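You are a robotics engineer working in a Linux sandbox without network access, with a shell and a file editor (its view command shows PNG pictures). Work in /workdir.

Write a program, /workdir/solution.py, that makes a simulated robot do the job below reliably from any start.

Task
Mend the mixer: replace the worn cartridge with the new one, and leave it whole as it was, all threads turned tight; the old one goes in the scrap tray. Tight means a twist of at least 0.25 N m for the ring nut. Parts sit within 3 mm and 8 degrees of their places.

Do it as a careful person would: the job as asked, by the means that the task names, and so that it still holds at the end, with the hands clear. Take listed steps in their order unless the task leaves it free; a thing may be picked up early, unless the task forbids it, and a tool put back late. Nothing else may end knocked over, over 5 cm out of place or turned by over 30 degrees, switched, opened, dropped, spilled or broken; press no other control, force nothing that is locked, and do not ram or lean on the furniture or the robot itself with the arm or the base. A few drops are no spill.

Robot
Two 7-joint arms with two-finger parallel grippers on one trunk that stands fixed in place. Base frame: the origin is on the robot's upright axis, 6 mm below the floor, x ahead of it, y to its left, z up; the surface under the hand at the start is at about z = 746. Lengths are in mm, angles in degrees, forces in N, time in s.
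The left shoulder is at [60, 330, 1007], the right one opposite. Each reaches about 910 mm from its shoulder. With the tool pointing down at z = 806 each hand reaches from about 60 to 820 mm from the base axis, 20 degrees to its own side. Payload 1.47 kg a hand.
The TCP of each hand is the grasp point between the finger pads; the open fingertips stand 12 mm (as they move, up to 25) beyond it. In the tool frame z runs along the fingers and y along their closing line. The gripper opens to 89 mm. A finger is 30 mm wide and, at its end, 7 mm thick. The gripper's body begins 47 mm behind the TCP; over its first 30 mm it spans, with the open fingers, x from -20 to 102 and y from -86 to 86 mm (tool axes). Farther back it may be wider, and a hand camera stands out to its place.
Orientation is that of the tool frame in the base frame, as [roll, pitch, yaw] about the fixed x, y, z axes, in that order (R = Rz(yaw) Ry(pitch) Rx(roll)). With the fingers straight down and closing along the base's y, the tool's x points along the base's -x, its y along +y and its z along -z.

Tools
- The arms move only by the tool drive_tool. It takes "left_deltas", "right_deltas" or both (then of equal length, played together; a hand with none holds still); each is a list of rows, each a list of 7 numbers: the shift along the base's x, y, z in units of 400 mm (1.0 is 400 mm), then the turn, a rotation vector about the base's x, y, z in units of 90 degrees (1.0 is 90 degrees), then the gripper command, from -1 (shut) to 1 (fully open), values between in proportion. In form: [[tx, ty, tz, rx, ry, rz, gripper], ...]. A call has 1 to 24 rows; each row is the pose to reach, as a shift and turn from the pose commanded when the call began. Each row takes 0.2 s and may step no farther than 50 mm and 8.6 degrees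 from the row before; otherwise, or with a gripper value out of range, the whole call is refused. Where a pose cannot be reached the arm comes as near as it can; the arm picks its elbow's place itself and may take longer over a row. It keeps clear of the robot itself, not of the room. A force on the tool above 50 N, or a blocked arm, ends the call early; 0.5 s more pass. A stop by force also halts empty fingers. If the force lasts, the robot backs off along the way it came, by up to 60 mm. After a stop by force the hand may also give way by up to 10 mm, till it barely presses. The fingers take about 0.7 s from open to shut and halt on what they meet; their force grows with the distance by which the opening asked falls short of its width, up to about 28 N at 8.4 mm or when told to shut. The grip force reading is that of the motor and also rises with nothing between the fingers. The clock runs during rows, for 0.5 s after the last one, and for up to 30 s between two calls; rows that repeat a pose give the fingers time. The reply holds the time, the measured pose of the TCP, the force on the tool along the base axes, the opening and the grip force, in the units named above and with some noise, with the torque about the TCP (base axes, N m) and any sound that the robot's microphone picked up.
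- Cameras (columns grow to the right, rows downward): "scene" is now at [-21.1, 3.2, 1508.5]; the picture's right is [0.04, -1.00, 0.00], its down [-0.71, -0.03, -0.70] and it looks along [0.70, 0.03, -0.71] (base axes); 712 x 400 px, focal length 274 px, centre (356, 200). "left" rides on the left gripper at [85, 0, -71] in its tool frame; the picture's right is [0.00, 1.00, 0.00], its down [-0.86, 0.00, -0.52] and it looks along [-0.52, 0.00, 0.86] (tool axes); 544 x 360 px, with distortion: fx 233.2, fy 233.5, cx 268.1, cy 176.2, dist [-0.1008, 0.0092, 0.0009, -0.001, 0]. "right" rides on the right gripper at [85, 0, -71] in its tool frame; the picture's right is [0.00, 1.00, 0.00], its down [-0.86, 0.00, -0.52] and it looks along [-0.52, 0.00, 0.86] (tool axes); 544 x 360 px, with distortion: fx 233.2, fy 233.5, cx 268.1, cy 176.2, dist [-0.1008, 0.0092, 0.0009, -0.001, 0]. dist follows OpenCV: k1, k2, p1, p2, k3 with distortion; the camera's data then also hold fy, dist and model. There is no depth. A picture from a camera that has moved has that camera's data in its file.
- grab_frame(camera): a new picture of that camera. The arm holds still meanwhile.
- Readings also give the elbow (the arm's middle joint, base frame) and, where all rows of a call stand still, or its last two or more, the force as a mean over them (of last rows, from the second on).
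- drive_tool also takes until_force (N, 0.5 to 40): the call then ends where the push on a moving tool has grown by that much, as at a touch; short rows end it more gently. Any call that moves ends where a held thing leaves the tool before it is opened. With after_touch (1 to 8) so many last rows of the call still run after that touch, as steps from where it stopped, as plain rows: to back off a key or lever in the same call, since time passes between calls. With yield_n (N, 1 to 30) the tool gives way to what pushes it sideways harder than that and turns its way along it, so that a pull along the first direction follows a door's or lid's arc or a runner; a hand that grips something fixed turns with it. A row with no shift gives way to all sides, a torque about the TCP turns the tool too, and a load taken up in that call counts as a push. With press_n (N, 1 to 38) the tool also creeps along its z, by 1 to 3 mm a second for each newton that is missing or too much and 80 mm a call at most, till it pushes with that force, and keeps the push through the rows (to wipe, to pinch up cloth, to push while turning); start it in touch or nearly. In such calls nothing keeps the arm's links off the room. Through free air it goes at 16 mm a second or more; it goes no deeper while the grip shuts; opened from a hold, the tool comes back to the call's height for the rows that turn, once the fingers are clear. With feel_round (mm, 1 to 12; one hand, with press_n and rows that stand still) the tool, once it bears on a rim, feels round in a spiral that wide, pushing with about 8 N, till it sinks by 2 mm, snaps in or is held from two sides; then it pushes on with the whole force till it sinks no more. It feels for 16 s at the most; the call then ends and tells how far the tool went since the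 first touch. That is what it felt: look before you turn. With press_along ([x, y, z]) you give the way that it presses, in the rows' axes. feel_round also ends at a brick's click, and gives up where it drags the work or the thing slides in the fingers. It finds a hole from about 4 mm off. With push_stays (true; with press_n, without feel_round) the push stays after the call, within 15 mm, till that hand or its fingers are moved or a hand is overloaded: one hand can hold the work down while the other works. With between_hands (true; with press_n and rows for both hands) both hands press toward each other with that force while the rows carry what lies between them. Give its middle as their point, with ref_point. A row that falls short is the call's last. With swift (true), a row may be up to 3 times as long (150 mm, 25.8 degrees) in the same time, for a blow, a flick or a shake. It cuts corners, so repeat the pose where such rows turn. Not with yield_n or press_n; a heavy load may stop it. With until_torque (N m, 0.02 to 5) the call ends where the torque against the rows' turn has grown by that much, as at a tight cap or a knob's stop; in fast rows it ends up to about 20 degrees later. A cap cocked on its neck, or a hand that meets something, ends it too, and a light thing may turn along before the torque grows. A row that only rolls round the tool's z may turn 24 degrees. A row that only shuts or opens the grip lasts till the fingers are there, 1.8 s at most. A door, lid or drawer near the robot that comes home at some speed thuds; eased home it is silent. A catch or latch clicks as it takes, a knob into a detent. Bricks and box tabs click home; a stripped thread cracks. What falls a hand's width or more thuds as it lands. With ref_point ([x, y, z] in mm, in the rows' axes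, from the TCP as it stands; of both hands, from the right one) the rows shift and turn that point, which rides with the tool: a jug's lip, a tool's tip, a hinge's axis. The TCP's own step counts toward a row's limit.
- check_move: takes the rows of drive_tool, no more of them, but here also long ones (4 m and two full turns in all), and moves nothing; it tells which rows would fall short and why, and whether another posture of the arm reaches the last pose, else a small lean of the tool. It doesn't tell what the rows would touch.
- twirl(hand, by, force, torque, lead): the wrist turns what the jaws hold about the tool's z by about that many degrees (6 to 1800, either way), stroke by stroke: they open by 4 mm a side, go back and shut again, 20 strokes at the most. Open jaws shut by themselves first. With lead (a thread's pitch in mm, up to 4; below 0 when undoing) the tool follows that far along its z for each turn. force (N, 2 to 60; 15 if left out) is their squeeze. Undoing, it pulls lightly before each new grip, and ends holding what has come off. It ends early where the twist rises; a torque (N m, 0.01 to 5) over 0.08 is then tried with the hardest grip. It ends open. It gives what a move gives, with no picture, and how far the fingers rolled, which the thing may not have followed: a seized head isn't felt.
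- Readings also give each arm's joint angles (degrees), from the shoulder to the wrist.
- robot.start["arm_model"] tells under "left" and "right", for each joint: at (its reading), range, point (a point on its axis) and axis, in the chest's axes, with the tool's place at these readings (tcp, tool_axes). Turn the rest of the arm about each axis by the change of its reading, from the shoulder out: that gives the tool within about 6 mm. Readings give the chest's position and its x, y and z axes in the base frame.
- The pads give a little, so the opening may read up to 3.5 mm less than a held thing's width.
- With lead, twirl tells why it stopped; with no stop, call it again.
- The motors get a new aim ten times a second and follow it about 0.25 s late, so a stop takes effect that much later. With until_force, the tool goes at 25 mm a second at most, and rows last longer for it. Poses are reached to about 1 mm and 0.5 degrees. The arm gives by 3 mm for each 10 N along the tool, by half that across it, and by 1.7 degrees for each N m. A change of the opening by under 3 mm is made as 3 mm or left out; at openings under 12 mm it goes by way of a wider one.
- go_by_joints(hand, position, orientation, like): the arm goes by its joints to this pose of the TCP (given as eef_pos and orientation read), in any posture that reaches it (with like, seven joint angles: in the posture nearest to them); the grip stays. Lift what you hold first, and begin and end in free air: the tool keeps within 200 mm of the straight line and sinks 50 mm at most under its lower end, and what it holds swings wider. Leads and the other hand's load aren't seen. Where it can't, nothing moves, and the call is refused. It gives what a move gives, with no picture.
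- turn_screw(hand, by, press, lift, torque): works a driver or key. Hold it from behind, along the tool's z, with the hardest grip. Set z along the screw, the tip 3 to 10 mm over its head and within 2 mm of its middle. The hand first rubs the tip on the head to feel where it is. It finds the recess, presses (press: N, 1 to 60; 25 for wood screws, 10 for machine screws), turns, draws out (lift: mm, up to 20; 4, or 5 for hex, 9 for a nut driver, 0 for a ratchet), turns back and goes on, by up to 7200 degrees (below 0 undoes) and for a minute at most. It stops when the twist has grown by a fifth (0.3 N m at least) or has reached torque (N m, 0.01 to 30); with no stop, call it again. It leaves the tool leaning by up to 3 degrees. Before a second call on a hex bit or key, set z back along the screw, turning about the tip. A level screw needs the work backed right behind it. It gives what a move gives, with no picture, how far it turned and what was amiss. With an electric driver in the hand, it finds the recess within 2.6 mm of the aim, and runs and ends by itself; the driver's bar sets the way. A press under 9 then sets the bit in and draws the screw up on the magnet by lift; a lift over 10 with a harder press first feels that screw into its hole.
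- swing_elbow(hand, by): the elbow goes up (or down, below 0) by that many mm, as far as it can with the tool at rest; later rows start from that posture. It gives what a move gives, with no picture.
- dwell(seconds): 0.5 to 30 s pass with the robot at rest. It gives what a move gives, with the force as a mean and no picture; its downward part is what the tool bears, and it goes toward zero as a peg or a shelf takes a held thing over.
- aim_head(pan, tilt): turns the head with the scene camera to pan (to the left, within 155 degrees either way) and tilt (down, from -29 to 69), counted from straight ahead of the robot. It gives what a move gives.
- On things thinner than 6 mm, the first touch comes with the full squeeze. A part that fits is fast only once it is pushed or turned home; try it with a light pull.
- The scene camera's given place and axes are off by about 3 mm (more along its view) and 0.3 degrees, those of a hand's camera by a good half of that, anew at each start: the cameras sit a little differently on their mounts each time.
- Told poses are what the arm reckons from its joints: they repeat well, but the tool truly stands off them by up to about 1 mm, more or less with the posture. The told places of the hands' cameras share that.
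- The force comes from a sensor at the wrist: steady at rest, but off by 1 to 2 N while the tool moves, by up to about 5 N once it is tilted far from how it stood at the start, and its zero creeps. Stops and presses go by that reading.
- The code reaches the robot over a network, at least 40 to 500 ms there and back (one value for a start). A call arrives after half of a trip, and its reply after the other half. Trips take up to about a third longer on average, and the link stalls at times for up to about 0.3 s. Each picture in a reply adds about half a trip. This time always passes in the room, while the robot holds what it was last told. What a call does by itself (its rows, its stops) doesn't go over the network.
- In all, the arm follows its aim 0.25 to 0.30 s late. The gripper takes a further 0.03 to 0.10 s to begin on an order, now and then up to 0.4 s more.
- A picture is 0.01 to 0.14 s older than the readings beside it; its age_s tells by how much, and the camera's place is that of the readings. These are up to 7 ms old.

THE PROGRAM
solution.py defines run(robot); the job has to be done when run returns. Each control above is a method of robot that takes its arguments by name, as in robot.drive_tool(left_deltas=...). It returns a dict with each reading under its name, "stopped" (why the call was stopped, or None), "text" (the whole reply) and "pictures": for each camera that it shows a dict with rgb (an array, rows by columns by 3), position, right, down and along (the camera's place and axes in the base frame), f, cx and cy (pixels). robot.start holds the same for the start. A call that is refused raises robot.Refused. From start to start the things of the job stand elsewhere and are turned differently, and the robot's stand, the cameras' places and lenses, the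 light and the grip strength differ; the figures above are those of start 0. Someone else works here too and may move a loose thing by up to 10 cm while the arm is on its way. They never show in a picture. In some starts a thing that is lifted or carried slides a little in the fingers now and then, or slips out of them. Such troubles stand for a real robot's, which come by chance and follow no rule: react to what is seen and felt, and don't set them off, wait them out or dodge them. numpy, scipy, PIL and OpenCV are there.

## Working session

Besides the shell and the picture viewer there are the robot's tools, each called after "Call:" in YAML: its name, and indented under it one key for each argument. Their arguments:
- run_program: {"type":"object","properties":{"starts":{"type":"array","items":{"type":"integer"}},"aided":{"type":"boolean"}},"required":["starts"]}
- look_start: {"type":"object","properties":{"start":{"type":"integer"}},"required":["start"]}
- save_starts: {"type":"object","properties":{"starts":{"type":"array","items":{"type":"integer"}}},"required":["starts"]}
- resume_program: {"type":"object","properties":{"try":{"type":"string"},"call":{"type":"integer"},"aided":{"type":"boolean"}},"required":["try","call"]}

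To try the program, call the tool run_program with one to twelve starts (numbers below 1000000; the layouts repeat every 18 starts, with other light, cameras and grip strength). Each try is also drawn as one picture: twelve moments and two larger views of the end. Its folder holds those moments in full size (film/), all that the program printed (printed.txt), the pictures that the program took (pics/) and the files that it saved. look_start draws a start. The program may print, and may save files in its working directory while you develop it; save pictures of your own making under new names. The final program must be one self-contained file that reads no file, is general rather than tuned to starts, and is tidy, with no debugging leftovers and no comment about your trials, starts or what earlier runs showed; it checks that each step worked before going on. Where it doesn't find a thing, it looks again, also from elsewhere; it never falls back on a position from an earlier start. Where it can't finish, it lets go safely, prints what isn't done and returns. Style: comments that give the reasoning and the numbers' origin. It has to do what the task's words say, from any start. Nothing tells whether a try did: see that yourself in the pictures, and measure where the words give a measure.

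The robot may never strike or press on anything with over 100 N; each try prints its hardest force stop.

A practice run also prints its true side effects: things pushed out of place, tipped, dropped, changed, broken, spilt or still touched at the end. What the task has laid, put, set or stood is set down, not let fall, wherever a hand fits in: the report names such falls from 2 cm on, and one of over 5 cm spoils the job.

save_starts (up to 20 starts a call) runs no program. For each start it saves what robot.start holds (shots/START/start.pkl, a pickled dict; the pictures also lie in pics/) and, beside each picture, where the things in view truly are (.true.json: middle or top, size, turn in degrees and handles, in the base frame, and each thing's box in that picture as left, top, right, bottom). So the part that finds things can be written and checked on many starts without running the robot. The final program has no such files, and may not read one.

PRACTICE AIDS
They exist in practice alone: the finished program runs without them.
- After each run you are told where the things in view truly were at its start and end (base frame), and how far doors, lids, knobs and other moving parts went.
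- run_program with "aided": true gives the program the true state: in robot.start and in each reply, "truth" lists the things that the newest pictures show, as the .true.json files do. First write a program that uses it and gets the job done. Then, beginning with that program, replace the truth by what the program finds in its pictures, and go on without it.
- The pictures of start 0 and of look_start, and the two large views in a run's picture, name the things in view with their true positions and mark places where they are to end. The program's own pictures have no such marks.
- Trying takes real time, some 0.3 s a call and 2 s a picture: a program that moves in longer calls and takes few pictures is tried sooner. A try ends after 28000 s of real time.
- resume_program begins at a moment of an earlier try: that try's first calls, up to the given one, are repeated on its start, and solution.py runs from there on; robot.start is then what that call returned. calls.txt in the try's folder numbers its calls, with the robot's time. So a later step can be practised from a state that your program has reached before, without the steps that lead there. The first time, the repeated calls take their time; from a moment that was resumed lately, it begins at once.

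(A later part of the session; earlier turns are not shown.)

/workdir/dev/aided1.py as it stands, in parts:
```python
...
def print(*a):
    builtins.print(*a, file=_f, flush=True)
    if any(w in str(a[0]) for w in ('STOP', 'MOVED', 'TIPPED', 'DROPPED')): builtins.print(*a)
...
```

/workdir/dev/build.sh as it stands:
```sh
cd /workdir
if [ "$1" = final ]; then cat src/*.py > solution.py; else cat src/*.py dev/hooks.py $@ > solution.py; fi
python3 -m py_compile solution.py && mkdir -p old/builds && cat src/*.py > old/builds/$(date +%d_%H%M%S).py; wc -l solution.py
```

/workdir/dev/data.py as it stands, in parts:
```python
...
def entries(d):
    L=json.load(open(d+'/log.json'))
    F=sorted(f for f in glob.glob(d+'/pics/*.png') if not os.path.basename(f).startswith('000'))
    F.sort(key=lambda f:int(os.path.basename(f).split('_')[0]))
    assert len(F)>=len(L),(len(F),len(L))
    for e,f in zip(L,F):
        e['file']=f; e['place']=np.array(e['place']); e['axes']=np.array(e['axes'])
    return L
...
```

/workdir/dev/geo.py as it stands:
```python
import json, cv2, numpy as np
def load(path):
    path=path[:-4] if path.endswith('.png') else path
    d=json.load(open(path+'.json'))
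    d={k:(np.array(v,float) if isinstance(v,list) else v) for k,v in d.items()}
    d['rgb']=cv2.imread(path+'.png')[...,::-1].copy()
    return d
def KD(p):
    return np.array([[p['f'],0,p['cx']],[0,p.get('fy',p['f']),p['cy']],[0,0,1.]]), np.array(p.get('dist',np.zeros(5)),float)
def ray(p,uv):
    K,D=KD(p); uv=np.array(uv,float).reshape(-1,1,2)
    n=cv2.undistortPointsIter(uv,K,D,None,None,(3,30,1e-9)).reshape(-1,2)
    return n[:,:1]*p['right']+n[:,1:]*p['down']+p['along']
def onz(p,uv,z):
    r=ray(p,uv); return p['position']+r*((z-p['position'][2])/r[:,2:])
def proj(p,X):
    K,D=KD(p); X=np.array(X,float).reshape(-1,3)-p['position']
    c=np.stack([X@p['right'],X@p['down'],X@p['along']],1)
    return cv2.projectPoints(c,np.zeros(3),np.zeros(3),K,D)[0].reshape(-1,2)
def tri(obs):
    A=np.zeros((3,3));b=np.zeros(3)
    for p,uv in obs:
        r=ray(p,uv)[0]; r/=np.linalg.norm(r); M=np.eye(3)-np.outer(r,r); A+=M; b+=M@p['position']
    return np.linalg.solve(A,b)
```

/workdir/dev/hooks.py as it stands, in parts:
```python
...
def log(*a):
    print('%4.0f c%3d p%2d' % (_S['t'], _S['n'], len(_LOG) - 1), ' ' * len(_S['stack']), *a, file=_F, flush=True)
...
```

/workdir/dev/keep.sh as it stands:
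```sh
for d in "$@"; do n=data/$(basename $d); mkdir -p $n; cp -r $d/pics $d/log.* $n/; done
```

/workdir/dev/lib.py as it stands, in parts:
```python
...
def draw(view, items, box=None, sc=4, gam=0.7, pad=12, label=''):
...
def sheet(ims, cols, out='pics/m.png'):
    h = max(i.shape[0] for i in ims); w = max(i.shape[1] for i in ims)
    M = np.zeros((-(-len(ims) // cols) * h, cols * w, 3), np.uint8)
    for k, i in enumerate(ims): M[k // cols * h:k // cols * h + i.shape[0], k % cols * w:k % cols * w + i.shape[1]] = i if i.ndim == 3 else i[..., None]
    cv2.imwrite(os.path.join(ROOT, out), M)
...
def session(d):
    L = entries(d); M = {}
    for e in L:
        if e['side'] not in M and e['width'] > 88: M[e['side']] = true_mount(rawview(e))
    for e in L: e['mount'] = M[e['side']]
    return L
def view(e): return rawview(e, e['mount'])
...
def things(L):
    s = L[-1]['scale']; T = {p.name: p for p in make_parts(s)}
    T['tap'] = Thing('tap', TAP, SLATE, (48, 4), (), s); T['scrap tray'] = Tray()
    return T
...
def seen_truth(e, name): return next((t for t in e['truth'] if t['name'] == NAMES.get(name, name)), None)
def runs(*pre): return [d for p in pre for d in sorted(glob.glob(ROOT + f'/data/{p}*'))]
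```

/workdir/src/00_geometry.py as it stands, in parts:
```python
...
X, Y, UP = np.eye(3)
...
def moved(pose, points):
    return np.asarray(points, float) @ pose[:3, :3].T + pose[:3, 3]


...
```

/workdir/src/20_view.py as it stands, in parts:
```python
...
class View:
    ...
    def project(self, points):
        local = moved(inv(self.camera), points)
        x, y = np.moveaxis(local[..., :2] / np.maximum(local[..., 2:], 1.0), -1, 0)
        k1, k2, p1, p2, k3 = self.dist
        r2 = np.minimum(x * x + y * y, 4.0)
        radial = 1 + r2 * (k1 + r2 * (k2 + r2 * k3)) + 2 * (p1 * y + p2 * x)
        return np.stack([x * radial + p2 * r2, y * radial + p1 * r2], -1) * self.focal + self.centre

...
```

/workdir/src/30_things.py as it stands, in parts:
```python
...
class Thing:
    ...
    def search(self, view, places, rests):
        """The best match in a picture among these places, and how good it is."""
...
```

```bash
cd /workdir && sh dev/build.sh; nproc; free -g | head -2; df -h /workdir | tail -1
```

```text
1413 solution.py
2
               total        used        free      shared  buff/cache   available
Mem:               3           0           3           0           0           3
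/dev/vda        252G  2.7G   79G   4% /
```

Call:
run_program:
  starts: [174,175,176,177,178,179]
  aided: true

```text
start 174: the program ran to its end; ended at 788 s after 366 calls; force stops 0; side effects: none; picture: runs/031_start174/film.png
truly, at the start (base frame, mm): new cartridge middle [745.0, -64.0, 779.0], turned 55.0 degrees; dome cover middle [678.0, 74.0, 844.0], turned -90.0 degrees; tap lever middle [648.0, 74.0, 877.0], turned -90.0 degrees; scrap top [666.0, -233.0, 747.0], turned -169.0 degrees
truly, at the end (base frame, mm): dome cover middle [678.0, 74.0, 844.0], turned -90.0 degrees; tap lever middle [648.0, 74.0, 877.0], turned -90.0 degrees; worn cartridge middle [669.0, -232.0, 783.0], turned 54.0 degrees; scrap top [666.0, -233.0, 747.0], turned -169.0 degrees

start 175: the program ran to its end; ended at 667 s after 302 calls; force stops 0; side effects: none; picture: runs/031_start175/film.png
truly, at the start (base frame, mm): new cartridge middle [793.0, 91.0, 777.0], turned 104.0 degrees; dome cover middle [706.0, 196.0, 841.0], turned -86.0 degrees; tap lever middle [676.0, 194.0, 875.0], turned -86.0 degrees; scrap top [624.0, 30.0, 745.0], turned 108.0 degrees; scrap tray middle [624.0, 30.0, 754.0], turned 108.0 degrees
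truly, at the end (base frame, mm): dome cover middle [706.0, 196.0, 841.0], turned -87.0 degrees; tap lever middle [676.0, 194.0, 875.0], turned -86.0 degrees; worn cartridge middle [626.0, 30.0, 781.0], turned -101.0 degrees; scrap top [624.0, 30.0, 745.0], turned 108.0 degrees

start 176: the program ran to its end; ended at 3880 s after 698 calls; force stops 0; side effects: none; picture: runs/031_start176/film.png
truly, at the start (base frame, mm): new cartridge middle [652.0, -27.0, 766.0], turned 163.0 degrees; dome cover middle [719.0, 103.0, 826.0], turned -83.0 degrees; tap lever middle [691.0, 100.0, 857.0], turned -83.0 degrees; scrap top [889.0, -162.0, 735.0], turned -110.0 degrees
truly, at the end (base frame, mm): new cartridge middle [718.0, 103.0, 824.0], turned -86.0 degrees; hot stop ring middle [560.0, 15.0, 735.0], turned -83.0 degrees; ring nut middle [720.0, 103.0, 831.0], turned -156.0 degrees; dome cover middle [542.0, 159.0, 748.0], turned -83.0 degrees; tap lever middle [640.0, 244.0, 745.0], turned -84.0 degrees; worn cartridge middle [888.0, -162.0, 769.0], turned -47.0 degrees; scrap top [889.0, -162.0, 735.0], turned -110.0 degrees
Stopped: the ring nut does not get to the tap. Not done: ring nut to the tap; stop ring to the tap; dome to the tap; lever to the tap.

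start 177: the program ran to its end; ended at 755 s after 289 calls; force stops 0; side effects: none; picture: runs/031_start177/film.png
truly, at the start (base frame, mm): new cartridge middle [540.0, 200.0, 777.0], turned -164.0 degrees; dome cover middle [686.0, 278.0, 840.0], turned -84.0 degrees; tap lever middle [657.0, 275.0, 873.0], turned -84.0 degrees; scrap top [602.0, -56.0, 745.0], turned -59.0 degrees; scrap tray middle [602.0, -56.0, 755.0], turned -59.0 degrees
truly, at the end (base frame, mm): dome cover middle [686.0, 278.0, 840.0], turned -84.0 degrees; tap lever middle [657.0, 276.0, 873.0], turned -86.0 degrees; worn cartridge middle [601.0, -53.0, 781.0], turned -117.0 degrees; scrap top [602.0, -56.0, 745.0], turned -59.0 degrees

start 178: the program ran to its end; ended at 902 s after 444 calls; force stops 0; side effects: none; picture: runs/031_start178/film.png
truly, at the start (base frame, mm): new cartridge middle [719.0, 37.0, 768.0], turned -21.0 degrees; dome cover middle [699.0, 164.0, 829.0], turned -93.0 degrees; tap lever middle [671.0, 166.0, 860.0], turned -93.0 degrees; scrap top [571.0, -50.0, 738.0], turned 136.0 degrees; scrap tray middle [571.0, -50.0, 747.0], turned 136.0 degrees
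truly, at the end (base frame, mm): dome cover middle [699.0, 164.0, 829.0], turned -94.0 degrees; tap lever middle [671.0, 165.0, 860.0], turned -92.0 degrees; worn cartridge middle [572.0, -47.0, 772.0], turned -117.0 degrees; scrap top [571.0, -50.0, 738.0], turned 136.0 degrees

start 179: the program ran to its end; ended at 690 s after 286 calls; force stops 0; side effects: none; picture: runs/031_start179/film.png
truly, at the start (base frame, mm): new cartridge middle [648.0, -88.0, 786.0], turned 77.0 degrees; dome cover middle [686.0, 119.0, 852.0], turned -88.0 degrees; tap lever middle [655.0, 118.0, 886.0], turned -88.0 degrees; scrap top [788.0, -75.0, 752.0], turned -97.0 degrees
truly, at the end (base frame, mm): dome cover middle [686.0, 119.0, 852.0], turned -88.0 degrees; tap lever middle [655.0, 118.0, 886.0], turned -88.0 degrees; worn cartridge middle [787.0, -75.0, 790.0], turned -66.0 degrees; scrap top [788.0, -75.0, 752.0], turned -97.0 degrees
```

```bash
cd /workdir; python3 dev/brief.py 031_start174 031_start175 031_start177 031_start178 031_start179; grep -n "nut" runs/031_start176/log.txt | head -5;  awk '/bring new cartridge/{f=1} f' runs/031_start176/log.txt | head -70 | cut -c1-200 | sed 's/  */ /g'
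```

```text
== 031_start174   788 c366 p57  END cpu 38
 348 c125 p17 regard worn cartridge m0.75 d[ 3.1 -0.2 15.1] rot[-0.2 -1.9 11.4] ERR [ 4.5 -2.2 9. ] yaw 8.7 truetilt 0 
 352 c128 p17 set_down worn cartridge False 
 364 c135 p19 check worn cartridge True m0.69 [433.7 -38.2 744. ] h-91.9 t0.0 ERR [ 2.6 -2.7 1.3] yaw 90.1 truetilt 0 
 375 c139 p20 pick_up worn cartridge False 
 399 c153 p23 regard worn cartridge m0.70 d[ 0.8 0. -0. ] rot[0. 0. 2.] ERR [-1.8 1.9 -0.4] yaw -179.1 truetilt 1 
 415 c163 p27 check new cartridge True m0.78 [745. -62.5 744. ] h-39.3 t0.0 ERR [1.1 0.5 1.3] yaw -4.3 truetilt 0 
 426 c169 p28 regard new cartridge m0.81 d[-0.2 0. -0. ] rot[-0.4 0. 2.1] ERR [-1.2 -0.7 1.6] yaw -3.2 truetilt 0 
 512 c228 p37 find ring nut None m0.95 [470.5 68.5 744. ] h179.8 t0.0 ERR [ 1.5 -0.5 1.6] yaw 6.8 truetilt 0 
 651 c268 p45 find stop ring None m0.88 [530.6 159.1 744. ] h179.8 t0.0 ERR [0.6 0.1 1.1] yaw -40.2 truetilt 0 
 726 c324 p53 rise -0.25 score 72 next 53
 758 c342 p56 said: felt: [-0.8, 0.5, 0.2] | : it sank and bears again, or is held from two sides; the commanded pose is now t
== 031_start175   667 c302 p46  END cpu 77
 591 c262 p40 check lever False m0.71 [670.6 347.4 740.8] h-176.9 t0.0 ERR [-68.6 39.9 0.3] yaw -6.9 truetilt 0 
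 598 c267 p42 find lever None m0.73 [739.7 311.1 740.8] h-170.4 t0.0 ERR [0.9 0.2 0.3] yaw -0.4 truetilt 0 (24s cpu)
 598 c267 p42 pick_up lever False (25s cpu)
== 031_start177   755 c289 p43  END cpu 50
 395 c132 p19 check worn cartridge True m0.74 [602.7 -53.5 745.9] h59.1 t0.0 ERR [2.4 0.7 0.4] yaw -93.9 truetilt 0 
 401 c134 p20 pick_up new cartridge False 
 474 c172 p25 check ring nut False m0.83 [449.1 254.9 742.4] h-174.0 t0.0 ERR [ 40.1 -69.1 0.8] yaw 9.0 truetilt 0 
 483 c177 p27 find ring nut None m0.85 [410. 324.8 742.4] h-174.0 t0.0 ERR [1. 0.8 0.8] yaw 9.0 truetilt 0 
 483 c177 p27 pick_up ring nut False 
== 031_start178   902 c444 p82  END cpu 93
 175 c 81 p14 find stop ring None m0.77 [556.8 107.8 750.5] h-149.7 t90.0 ERR [0.1 1.7 0.5] yaw 179.3 truetilt 90 
 326 c125 p19 check worn cartridge True m0.73 [573.7 -46.7 738.4] h149.3 t0.0 ERR [0.5 1. 0.4] yaw -3.7 truetilt 0 
 547 c235 p39 check stop ring False m0.96 [508.9 96.3 750.5] h-150.0 t90.0 ERR [ 2.2 -1.8 0.5] yaw -180.0 truetilt 90 
 556 c240 p41 find stop ring None m0.87 [506.4 100.3 750.5] h-150.3 t90.0 ERR [-0.2 2.2 0.5] yaw 179.7 truetilt 90 
 619 c287 p53 check stop ring True m0.41 [505.2 99.7 750.5] h-155.8 t90.0 ERR [-1.4 4.2 0.5] yaw -176.8 truetilt 90 
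 655 c309 p59 check stop ring True m0.49 [508.2 100.9 750.5] h177.8 t90.0 ERR [ 4. -0.2 1.5] yaw -176.2 truetilt 90 
 693 c327 p61 check stop ring False m0.71 [505.1 101.9 734.9] h146.7 t0.0 ERR [ 0.1 -0.1 0.7] yaw 148.7 truetilt 0 
 702 c332 p63 spot stop ring False m0.71 [505.1 101.9 734.9] h146.7 t0.0 ERR [ 0.1 -0.1 0.7] yaw 148.7 truetilt 0 
 708 c336 p65 spot stop ring False m0.71 [505.1 101.9 734.9] h146.7 t0.0 ERR [ 0.1 -0.1 0.7] yaw 148.7 truetilt 0 
 725 c343 p67 find stop ring None m0.79 [504.3 104.8 734.9] h146.7 t0.0 ERR [-0.7 2.8 0.7] yaw 148.7 truetilt 0 
 762 c364 p70 said: felt: [0.8, 0.3, -1.0] | : it sank and bears again, or is held from two sides; the commanded pose is now t
 810 c400 p76 check lever False m0.77 [679.8 315.3 734.9] h176.7 t0.0 ERR [-26.6 58.9 0.5] yaw -8.3 truetilt 0 
 817 c405 p78 find lever None m0.84 [706.4 262.9 734.9] h-174.3 t0.0 ERR [0. 2.2 0.5] yaw 0.7 truetilt 0 (27s cpu)
 817 c405 p78 pick_up lever False (27s cpu)
 874 c422 p81 said: felt: [-0.6, 0.1, -11.9] | : it sank and bears again, or is held from two sides; the commanded pose is now
== 031_start179   690 c286 p44  END cpu 52
 120 c 41 p 9 regard lever m0.55 d[ 9.1 -0. 7.5] rot[ 0.9 17. 6.3] ERR [ 7.5 -3.8 7.5] yaw 0.2 truetilt 17 
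 368 c126 p18 check worn cartridge True m0.65 [446.2 5.7 750.6] h176.8 t0.0 ERR [ 0.7 -1.2 1.6] yaw -5.2 truetilt 0 
 380 c130 p19 check worn cartridge True m0.69 [447. 6.8 750.6] h-89.3 t0.0 ERR [ 3. -1.7 1.6] yaw 88.7 truetilt 0 
 380 c130 p19 pick_up worn cartridge False 
 383 c132 p20 check worn cartridge True m0.77 [446.9 6.7 750.6] h-87.3 t0.0 ERR [ 2.9 -1.7 1.6] yaw 90.7 truetilt 0 
 387 c135 p21 check worn cartridge True m0.76 [446.8 6.7 750.6] h91.5 t0.0 ERR [2.8 1.2 1.6] yaw -90.5 truetilt 0 
 397 c140 p22 regard worn cartridge m0.69 d[-0.2 -0.1 0. ] rot[-0. -0. 0.] ERR [ 2.8 -0.3 2.9] yaw 88.7 truetilt 0 
40: 187 c 77 p14    plan ring nut left cost 30 side 140 lean 0 -> [475.   69.  731.2] h-173.4 t0.0 
42: 199 c 82 p14     grasp ring nut True dw 0.5 F 27.7 
45: 287 c 84 p14     unscrew ring nut None 
46: 290 c 85 p14    take_off ring nut True 
48: 295 c 86 p14    set_down ring nut RAISED Lost()
 455 c175 p28 bring new cartridge None 
 455 c175 p28 plan ring nut left cost 12 side 120 lean 5 -> [718.8 102.2 814.3] h-173.4 t0.0 
 465 c179 p29 check ring nut True m0.62 [498.2 82.8 725. ] h-158.3 t0.0 
 469 c181 p29 sink True 
 469 c182 p30 check ring nut True m0.52 [500.4 81.1 725. ] h-158.3 t0.0 
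 477 c187 p32 spot ring nut True m0.81 [501.1 81.3 725.1] h-158.3 t0.9 
 477 c187 p32 find ring nut None m0.81 [501.1 81.3 725.1] h-158.3 t0.9 
 477 c187 p32 pick_up ring nut False 
 477 c187 p32 advance ring nut False 
 477 c187 p32 plan ring nut left cost 13 side 120 lean 5 -> [718.8 102.2 814.3] h-173.4 t0.0 
 483 c190 p33 check ring nut True m0.62 [498.6 83. 725.1] h-158.3 t0.0 
 487 c192 p33 sink False 
 487 c193 p34 check ring nut True m0.45 [497.2 83.2 725.1] h-158.3 t0.0 
 495 c199 p34 grasp ring nut True dw 0.5 F 27.6 
 495 c199 p34 pick_up ring nut True 
 497 c200 p34 said: stopped in row 7 (left hand): the held thing left the tool; the commanded pose is now the measured one
 497 c200 p34 put_on ring nut RAISED Lost()
 497 c200 p34 advance ring nut RAISED Lost()
 505 c205 p36 spot ring nut True m0.84 [497.5 80.1 726. ] h-158.1 t0.5 ERR [ 0.5 -1. -4.9] yaw -24.1 truetilt 180 
 505 c205 p36 find ring nut None m0.84 [497.5 80.1 726. ] h-158.1 t0.5 ERR [ 0.5 -1. -4.9] yaw -24.1 truetilt 180 
 505 c205 p36 plan ring nut left cost 12 side 130 lean 5 -> [718.8 102.2 814.3] h-173.4 t0.0 
 511 c208 p37 check ring nut True m0.60 [495.1 80.8 726. ] h-158.1 t0.0 ERR [-1.9 -0.2 -4.9] yaw -24.1 truetilt 180 
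 515 c210 p37 sink False 
 515 c211 p38 check ring nut True m0.55 [494.4 81.5 726. ] h-158.1 t0.0 ERR [-2.6 0.5 -4.9] yaw -24.1 truetilt 180 
 523 c217 p38 grasp ring nut True dw 0.5 F 27.3 
 523 c217 p38 pick_up ring nut True 
 546 c224 p39 regard ring nut m0.65 d[-0.2 0. 0. ] rot[0. 0. 0.] ERR [-1.3 0. -4.1] yaw -24.2 truetilt 180 
 550 c225 p39 sink True gap 21.0 
 555 c226 p39 said: the left tool went since the first touch: [-1.0, 0.6, -15.8] | stopped in row 4 (left hand): it sank and bears again, or is held from two sides; the commanded pose is now
 556 c227 p39 sink True gap 5.3 
 628 c234 p39 said: fingers rolled: 1050.0 | strokes: 7
 690 c235 p39 said: fingers rolled: 890.0 | strokes: 6
 752 c236 p39 said: fingers rolled: 900.0 | strokes: 6
 814 c237 p39 said: fingers rolled: 900.0 | strokes: 6
 814 c237 p39 tighten ring nut False 
 816 c239 p40 rise 9.00 score 36 next 18
 816 c239 p40 seated ring nut False 
 816 c239 p40 put_on ring nut False 
 816 c239 p40 advance ring nut False 
 816 c239 p40 plan ring nut left cost 36 side 140 lean 0 -> [718.8 102.2 814.3] h-173.4 t0.0 
 826 c242 p40 sink False 
 834 c248 p40 grasp ring nut True dw 0.5 F 27.4 
 837 c251 p40 strain +1 True n3 gone 5.7 peak 0.4 side 0.3 gap 14.4 
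 840 c252 p40 take_off ring nut True 
 841 c254 p41 regard ring nut m0.59 d[-0.8 -0.1 0. ] rot[-0. 0. 0.] ERR [-0.6 -0.8 -0.9] yaw 123.5 truetilt 180 
 849 c258 p41 sink True gap 9.2 
 854 c259 p41 said: the left tool went since the first touch: [-2.0, 1.4, 0.1] | stopped in row 4 (left hand): it sank and bears again, or is held from two sides; the commanded pose is now t
 856 c260 p41 sink True gap 9.3 
 860 c263 p41 strain +1 True n3 gone 6.0 peak -0.0 side 1.3 gap 15.1 
 861 c265 p42 regard ring nut m0.57 d[ 0.1 -0.1 0. ] rot[-0. 0. 0.] ERR [-0.1 -0.6 -1. ] yaw 124.4 truetilt 179 
 871 c271 p42 sink True gap 9.1 
 877 c272 p42 said: the left tool went since the first touch: [-1.9, 0.5, -0.2] | stopped in row 4 (left hand): it sank and bears again, or is held from two sides; the commanded pose is now 
 879 c273 p42 sink True gap 9.0 
 882 c276 p42 strain +1 True n3 gone 6.2 peak 0.1 side 0.2 gap 15.0 
 884 c278 p43 regard ring nut m0.58 d[-3.6 0. 10.6] rot[ -0. -13.4 -0. ] ERR [ -2. 1. -11.5] yaw 125.2 truetilt 179 
 894 c284 p43 sink True gap 15.7 
 898 c285 p43 said: the left tool went since the first touch: [0.2, 0.8, -18.3] | stopped in row 4 (left hand): it sank and bears again, or is held from two sides; the commanded pose is now 
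 900 c286 p43 sink True gap -2.4 
 971 c293 p43 said: fingers rolled: 1050.0 | strokes: 7
1034 c294 p43 said: fingers rolled: 900.0 | strokes: 6
1096 c295 p43 said: fingers rolled: 900.0 | strokes: 6
1158 c296 p43 said: fingers rolled: 900.0 | strokes: 6
1158 c296 p43 tighten ring nut False 
1159 c298 p44 rise 9.25 score 43 next 22
1159 c298 p44 seated ring nut False 
1159 c298 p44 put_on ring nut False 
1159 c298 p44 advance ring nut False 
1159 c298 p44 plan ring nut left cost 36 side 140 lean 0 -> [718.8 102.2 814.3] h-173.4 t0.0 
1170 c301 p44 sink False 
1174 c304 p44 grasp ring nut True dw 0.5 F 27.5 
```

```bash
cd /workdir && sh dev/keep.sh runs/031_start176; sed -n 44,56p runs/031_start176/log.txt | cut -c1-180 | sed 's/  */ /g'; cat dev/t12.py; cat dev/data.py
```

```text
 287 c 84 p14 said: fingers rolled: -180.0 | strokes: 2 | stopped: it has come off its thread and is still held
 287 c 84 p14 unscrew ring nut None 
 290 c 85 p14 take_off ring nut True 
 295 c 86 p14 said: heard: thud | stopped in row 24 (left hand): the held thing left the tool; the commanded pose is now the measured one
 295 c 86 p14 set_down ring nut RAISED Lost()
 295 c 86 p14 advance ring nut RAISED Lost()
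 304 c 91 p16 spot ring nut True m0.81 [501.2 81.6 725. ] h-158.3 t1.6 
 304 c 91 p16 find ring nut None m0.81 [501.2 81.6 725. ] h-158.3 t1.6 
 304 c 91 p16 bring ring nut None 
 304 c 91 p16 plan worn cartridge None 
 304 c 91 p16 plan worn cartridge left cost 25 side 140 lean 5 -> [529. -75. 731.2] h-173.4 t0.0 
 314 c 94 p16 sink False 
 318 c 97 p16 grasp worn cartridge True dw -0.4 F 27.6 
from lib import *
ims=[]
for a in sys.argv[2:]:
    d,ks=a.split(':'); L=session(runs(d)[0])
    for k in map(int,ks.split(',')):
        e=L[k]; T=things(L)[sys.argv[1]]; t=seen_truth(e,sys.argv[1]); v=view(e); best=(None,-1)
        mid=(T.shape.points.min(0)+T.shape.points.max(0))/2
        F=T.faces()[round(t['tilt']/90)]
        for h in range(0,360,90):
            for roll in (T.rolls if 45<t['tilt']<135 else (0,)):
                P=frame(t['centre'],(turn((t['yaw']+h)*UP)@F@turn(roll*UP))[:3,:3])@frame(-mid)
                best=max(best,T.shape.fit(P,[v],[slide(X),slide(Y),swing(UP,place_of(P))]+T.play(P)[1:]),key=lambda f:f[1])
        ims+=[draw(v,[(T.shape,best[0])],sc=3.8,label=f'{d[-3:]} {k} {best[1]:.2f} {T.fit(best[0],[v])[1]:.2f}',pad=4)]; print(k,t,best[0][2])
sheet(ims,4)
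import json,glob,sys,os
sys.path.insert(0,os.path.dirname(__file__))
from geo import *
def entries(d):
    L=json.load(open(d+'/log.json'))
    F=sorted(f for f in glob.glob(d+'/pics/*.png') if not os.path.basename(f).startswith('000'))
    F.sort(key=lambda f:int(os.path.basename(f).split('_')[0]))
    assert len(F)>=len(L),(len(F),len(L))
    for e,f in zip(L,F):
        e['file']=f; e['place']=np.array(e['place']); e['axes']=np.array(e['axes'])
    return L
def pick(d,tag): return [e for e in entries(d) if e['tag']==tag]
RUNS=['runs/018_start1']+['runs/019_start%d'%s for s in (2,3,5,6,7,8,9)]
if __name__=='__main__':
    out=[]
    for d in sys.argv[1].split(','):
        d=[r for r in sorted(glob.glob('data/*'+d)) if os.path.exists(r+'/log.json')][-1]
        for tag in sys.argv[2:]:
            k=0
            if '#' in tag: tag,k=tag.split('#'); k=int(k)
            p=pick(d,tag); out.append(p[k]['file'] if len(p)>k else 'shots/0/pics/000_left.png')
    print(' '.join(out))
```

```bash
cd /workdir && cat > dev/t13.py <<'E'
from lib import *
# raw crops round a thing's logged pose: NAME run:k,k ...
ims=[]
for a in sys.argv[2:]:
    d,ks=a.split(':'); L=session(runs(d)[0])
    for k in map(int,ks.split(',')):
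        e=L[k]; T=things(L)[sys.argv[1]]; v=view(e)
        P=np.array(L[min(k+1,len(L)-1)]['poses'][sys.argv[1]])
        if e['load']==sys.argv[1]: P=v.tool@inv(np.array(e['grip']))
        t=seen_truth(e,sys.argv[1])
        c=np.array(t['centre']) if t else moved(P,T.tall/2*UP)
        q=v.project(c); h=max(T.radius*1.6,np.ptp(T.shape.points,axis=0).max()*0.7)*233/norm(c-v.eye)*1.15
        ims+=[draw(v,[],box=np.array((q[0]-h,q[1]-h,q[0]+h,q[1]+h)),sc=300/(2*h),label=f'{d[-3:]} {k} {t and t.get("tilt")}')]
sheet(ims,5)
E
python3 dev/t13.py "ring nut" 031_start176:29,30,31,32,35,36,37,38,39,40 031_start177:26,27,28,29,30
```

```text
(no output)
```

View /workdir/pics/m.png

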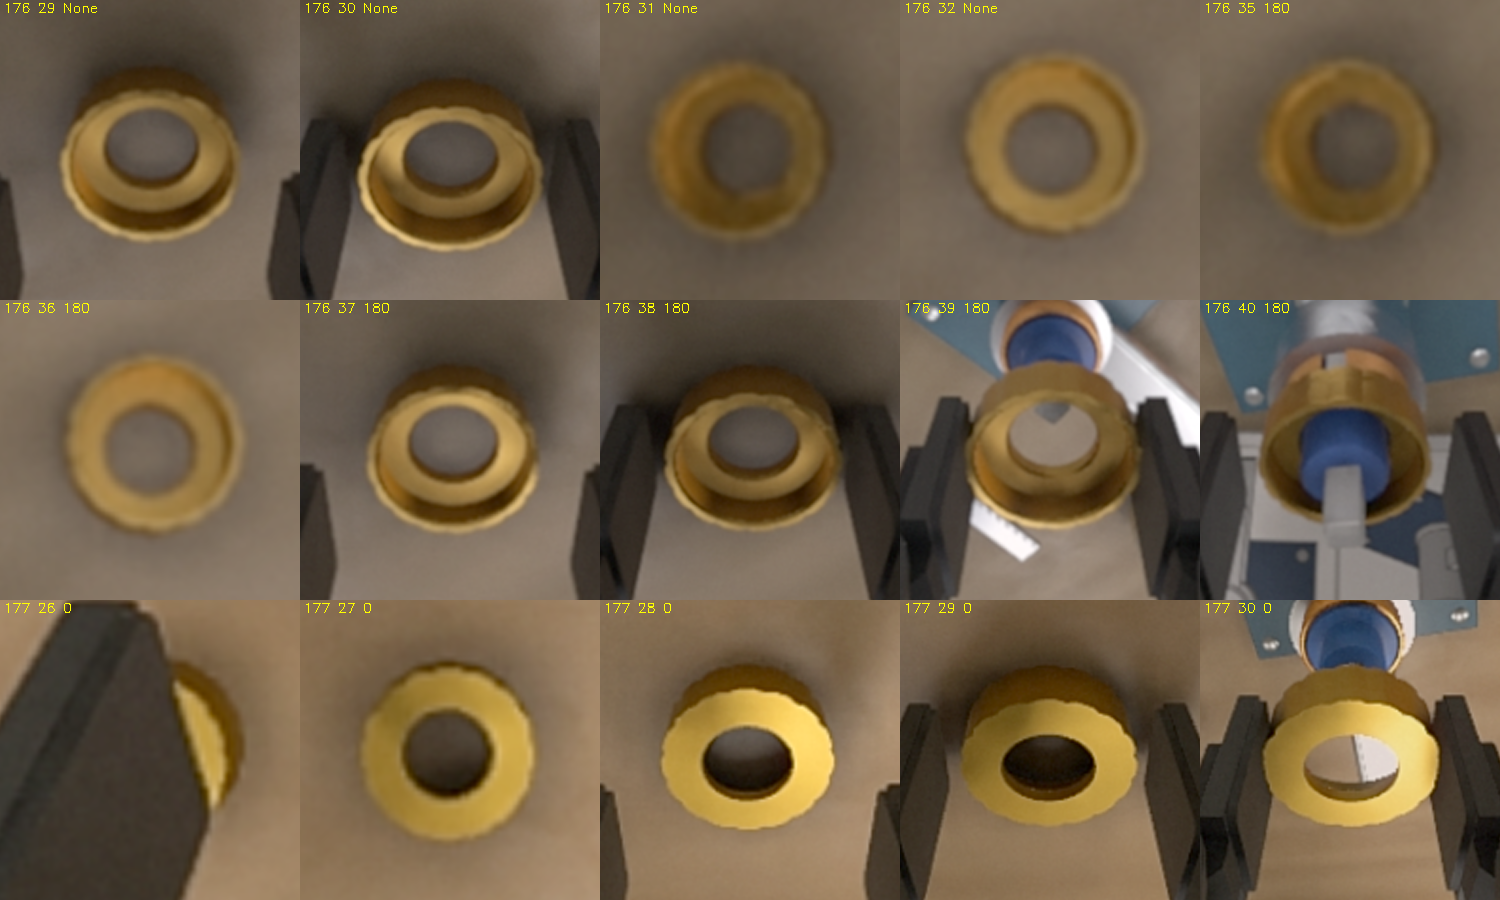

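```bash
cd /workdir && cat > dev/t14.py <<'E'
from lib import *
# all hypotheses for every recorded pair of find views
import re
def pairs(L):
    k=0
    while k<len(L)-1:
        m=re.search(r'find ([a-z ]+)$',L[k]['tag'])
        if m and L[k+1]['tag']==L[k]['tag']: yield k,m.group(1); k+=2
        else: k+=1
if __name__=='__main__':
  n=0
  for d in runs('027','028','029','030','031'):
    L=entries(d)
    out=[]
    for k,name in pairs(L):
        t=seen_truth(L[k],name) or seen_truth(L[k+1],name)
        out.append(f"{k}:{name.split()[-1][:4]}:{t and t.get('tilt')}")
    print(d[-12:],' '.join(out))
E
python3 dev/t14.py; python3 - <<'E'
import json
L=json.load(open('/workdir/data/031_start176/log.json'))
print(L[36]['truth'])
E
```

```text
027_start145 20:tray:0 23:tray:0
027_start146 13:dome:0 21:tray:0 39:dome:0 42:dome:0 45:dome:0
027_start147 
027_start148 
027_start149 13:ring:0 25:nut:0 29:nut:0 67:ring:90 85:ring:90 96:dome:0
027_start150 13:dome:0 21:tray:0 25:tray:0
028_start147 
028_start148 38:leve:17
028_start150 42:leve:177
028_start151 
028_start152 15:nut:0
028_start153 
028_start154 
028_start155 
029_start156 9:leve:0 11:leve:0
029_start157 13:leve:0 17:leve:177 26:leve:0
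030_start156 15:dome:180 20:dome:None 29:dome:90 37:dome:90 39:dome:90 41:dome:90
030_start157 15:dome:None 24:dome:None 33:dome:None 42:dome:0 49:leve:0 53:leve:177 63:leve:165 72:leve:172 83:leve:177
030_start158 15:dome:180 24:dome:180 33:dome:0 37:dome:0 43:leve:177 52:leve:0 56:leve:0 60:leve:0 68:leve:177
031_start174 36:nut:0 44:ring:0
031_start175 41:leve:0
031_start176 15:nut:None 31:nut:None 35:nut:180
031_start177 26:nut:0
031_start178 13:ring:90 40:ring:90 62:ring:0 64:ring:0 66:ring:0 77:leve:0
031_start179 
[{'name': 'new cartridge', 'centre': [718.0, 103.0, 824.0], 'size': [33.0, 35.0, 68.0], 'yaw': -83.0, 'tilt': 0, 'foot_top_z': [789.0, 858.0]}, {'name': 'hot stop ring', 'centre': [560.0, 15.0, 735.0], 'size': [31.0, 31.0, 7.0], 'yaw': -83.0, 'tilt': 0, 'foot_top_z': [731.0, 739.0]}, {'name': 'ring nut', 'centre': [497.0, 81.0, 738.0], 'size': [43.0, 43.0, 14.0], 'yaw': -44.0, 'tilt': 180, 'foot_top_z': [731.0, 745.0]}, {'name': 'dome cover', 'centre': [542.0, 159.0, 748.0], 'size': [48.0, 48.0, 34.0], 'yaw': -83.0, 'tilt': 0, 'foot_top_z': [731.0, 765.0]}, {'name': 'tap lever', 'centre': [640.0, 244.0, 745.0], 'size': [39.0, 96.0, 28.0], 'yaw': -84.0, 'tilt': 0, 'foot_top_z': [731.0, 759.0]}, {'name': 'worn cartridge', 'centre': [888.0, -162.0, 769.0], 'size': [33.0, 35.0, 68.0], 'yaw': -47.0, 'tilt': 0, 'foot_top_z': [735.0, 804.0]}]
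```

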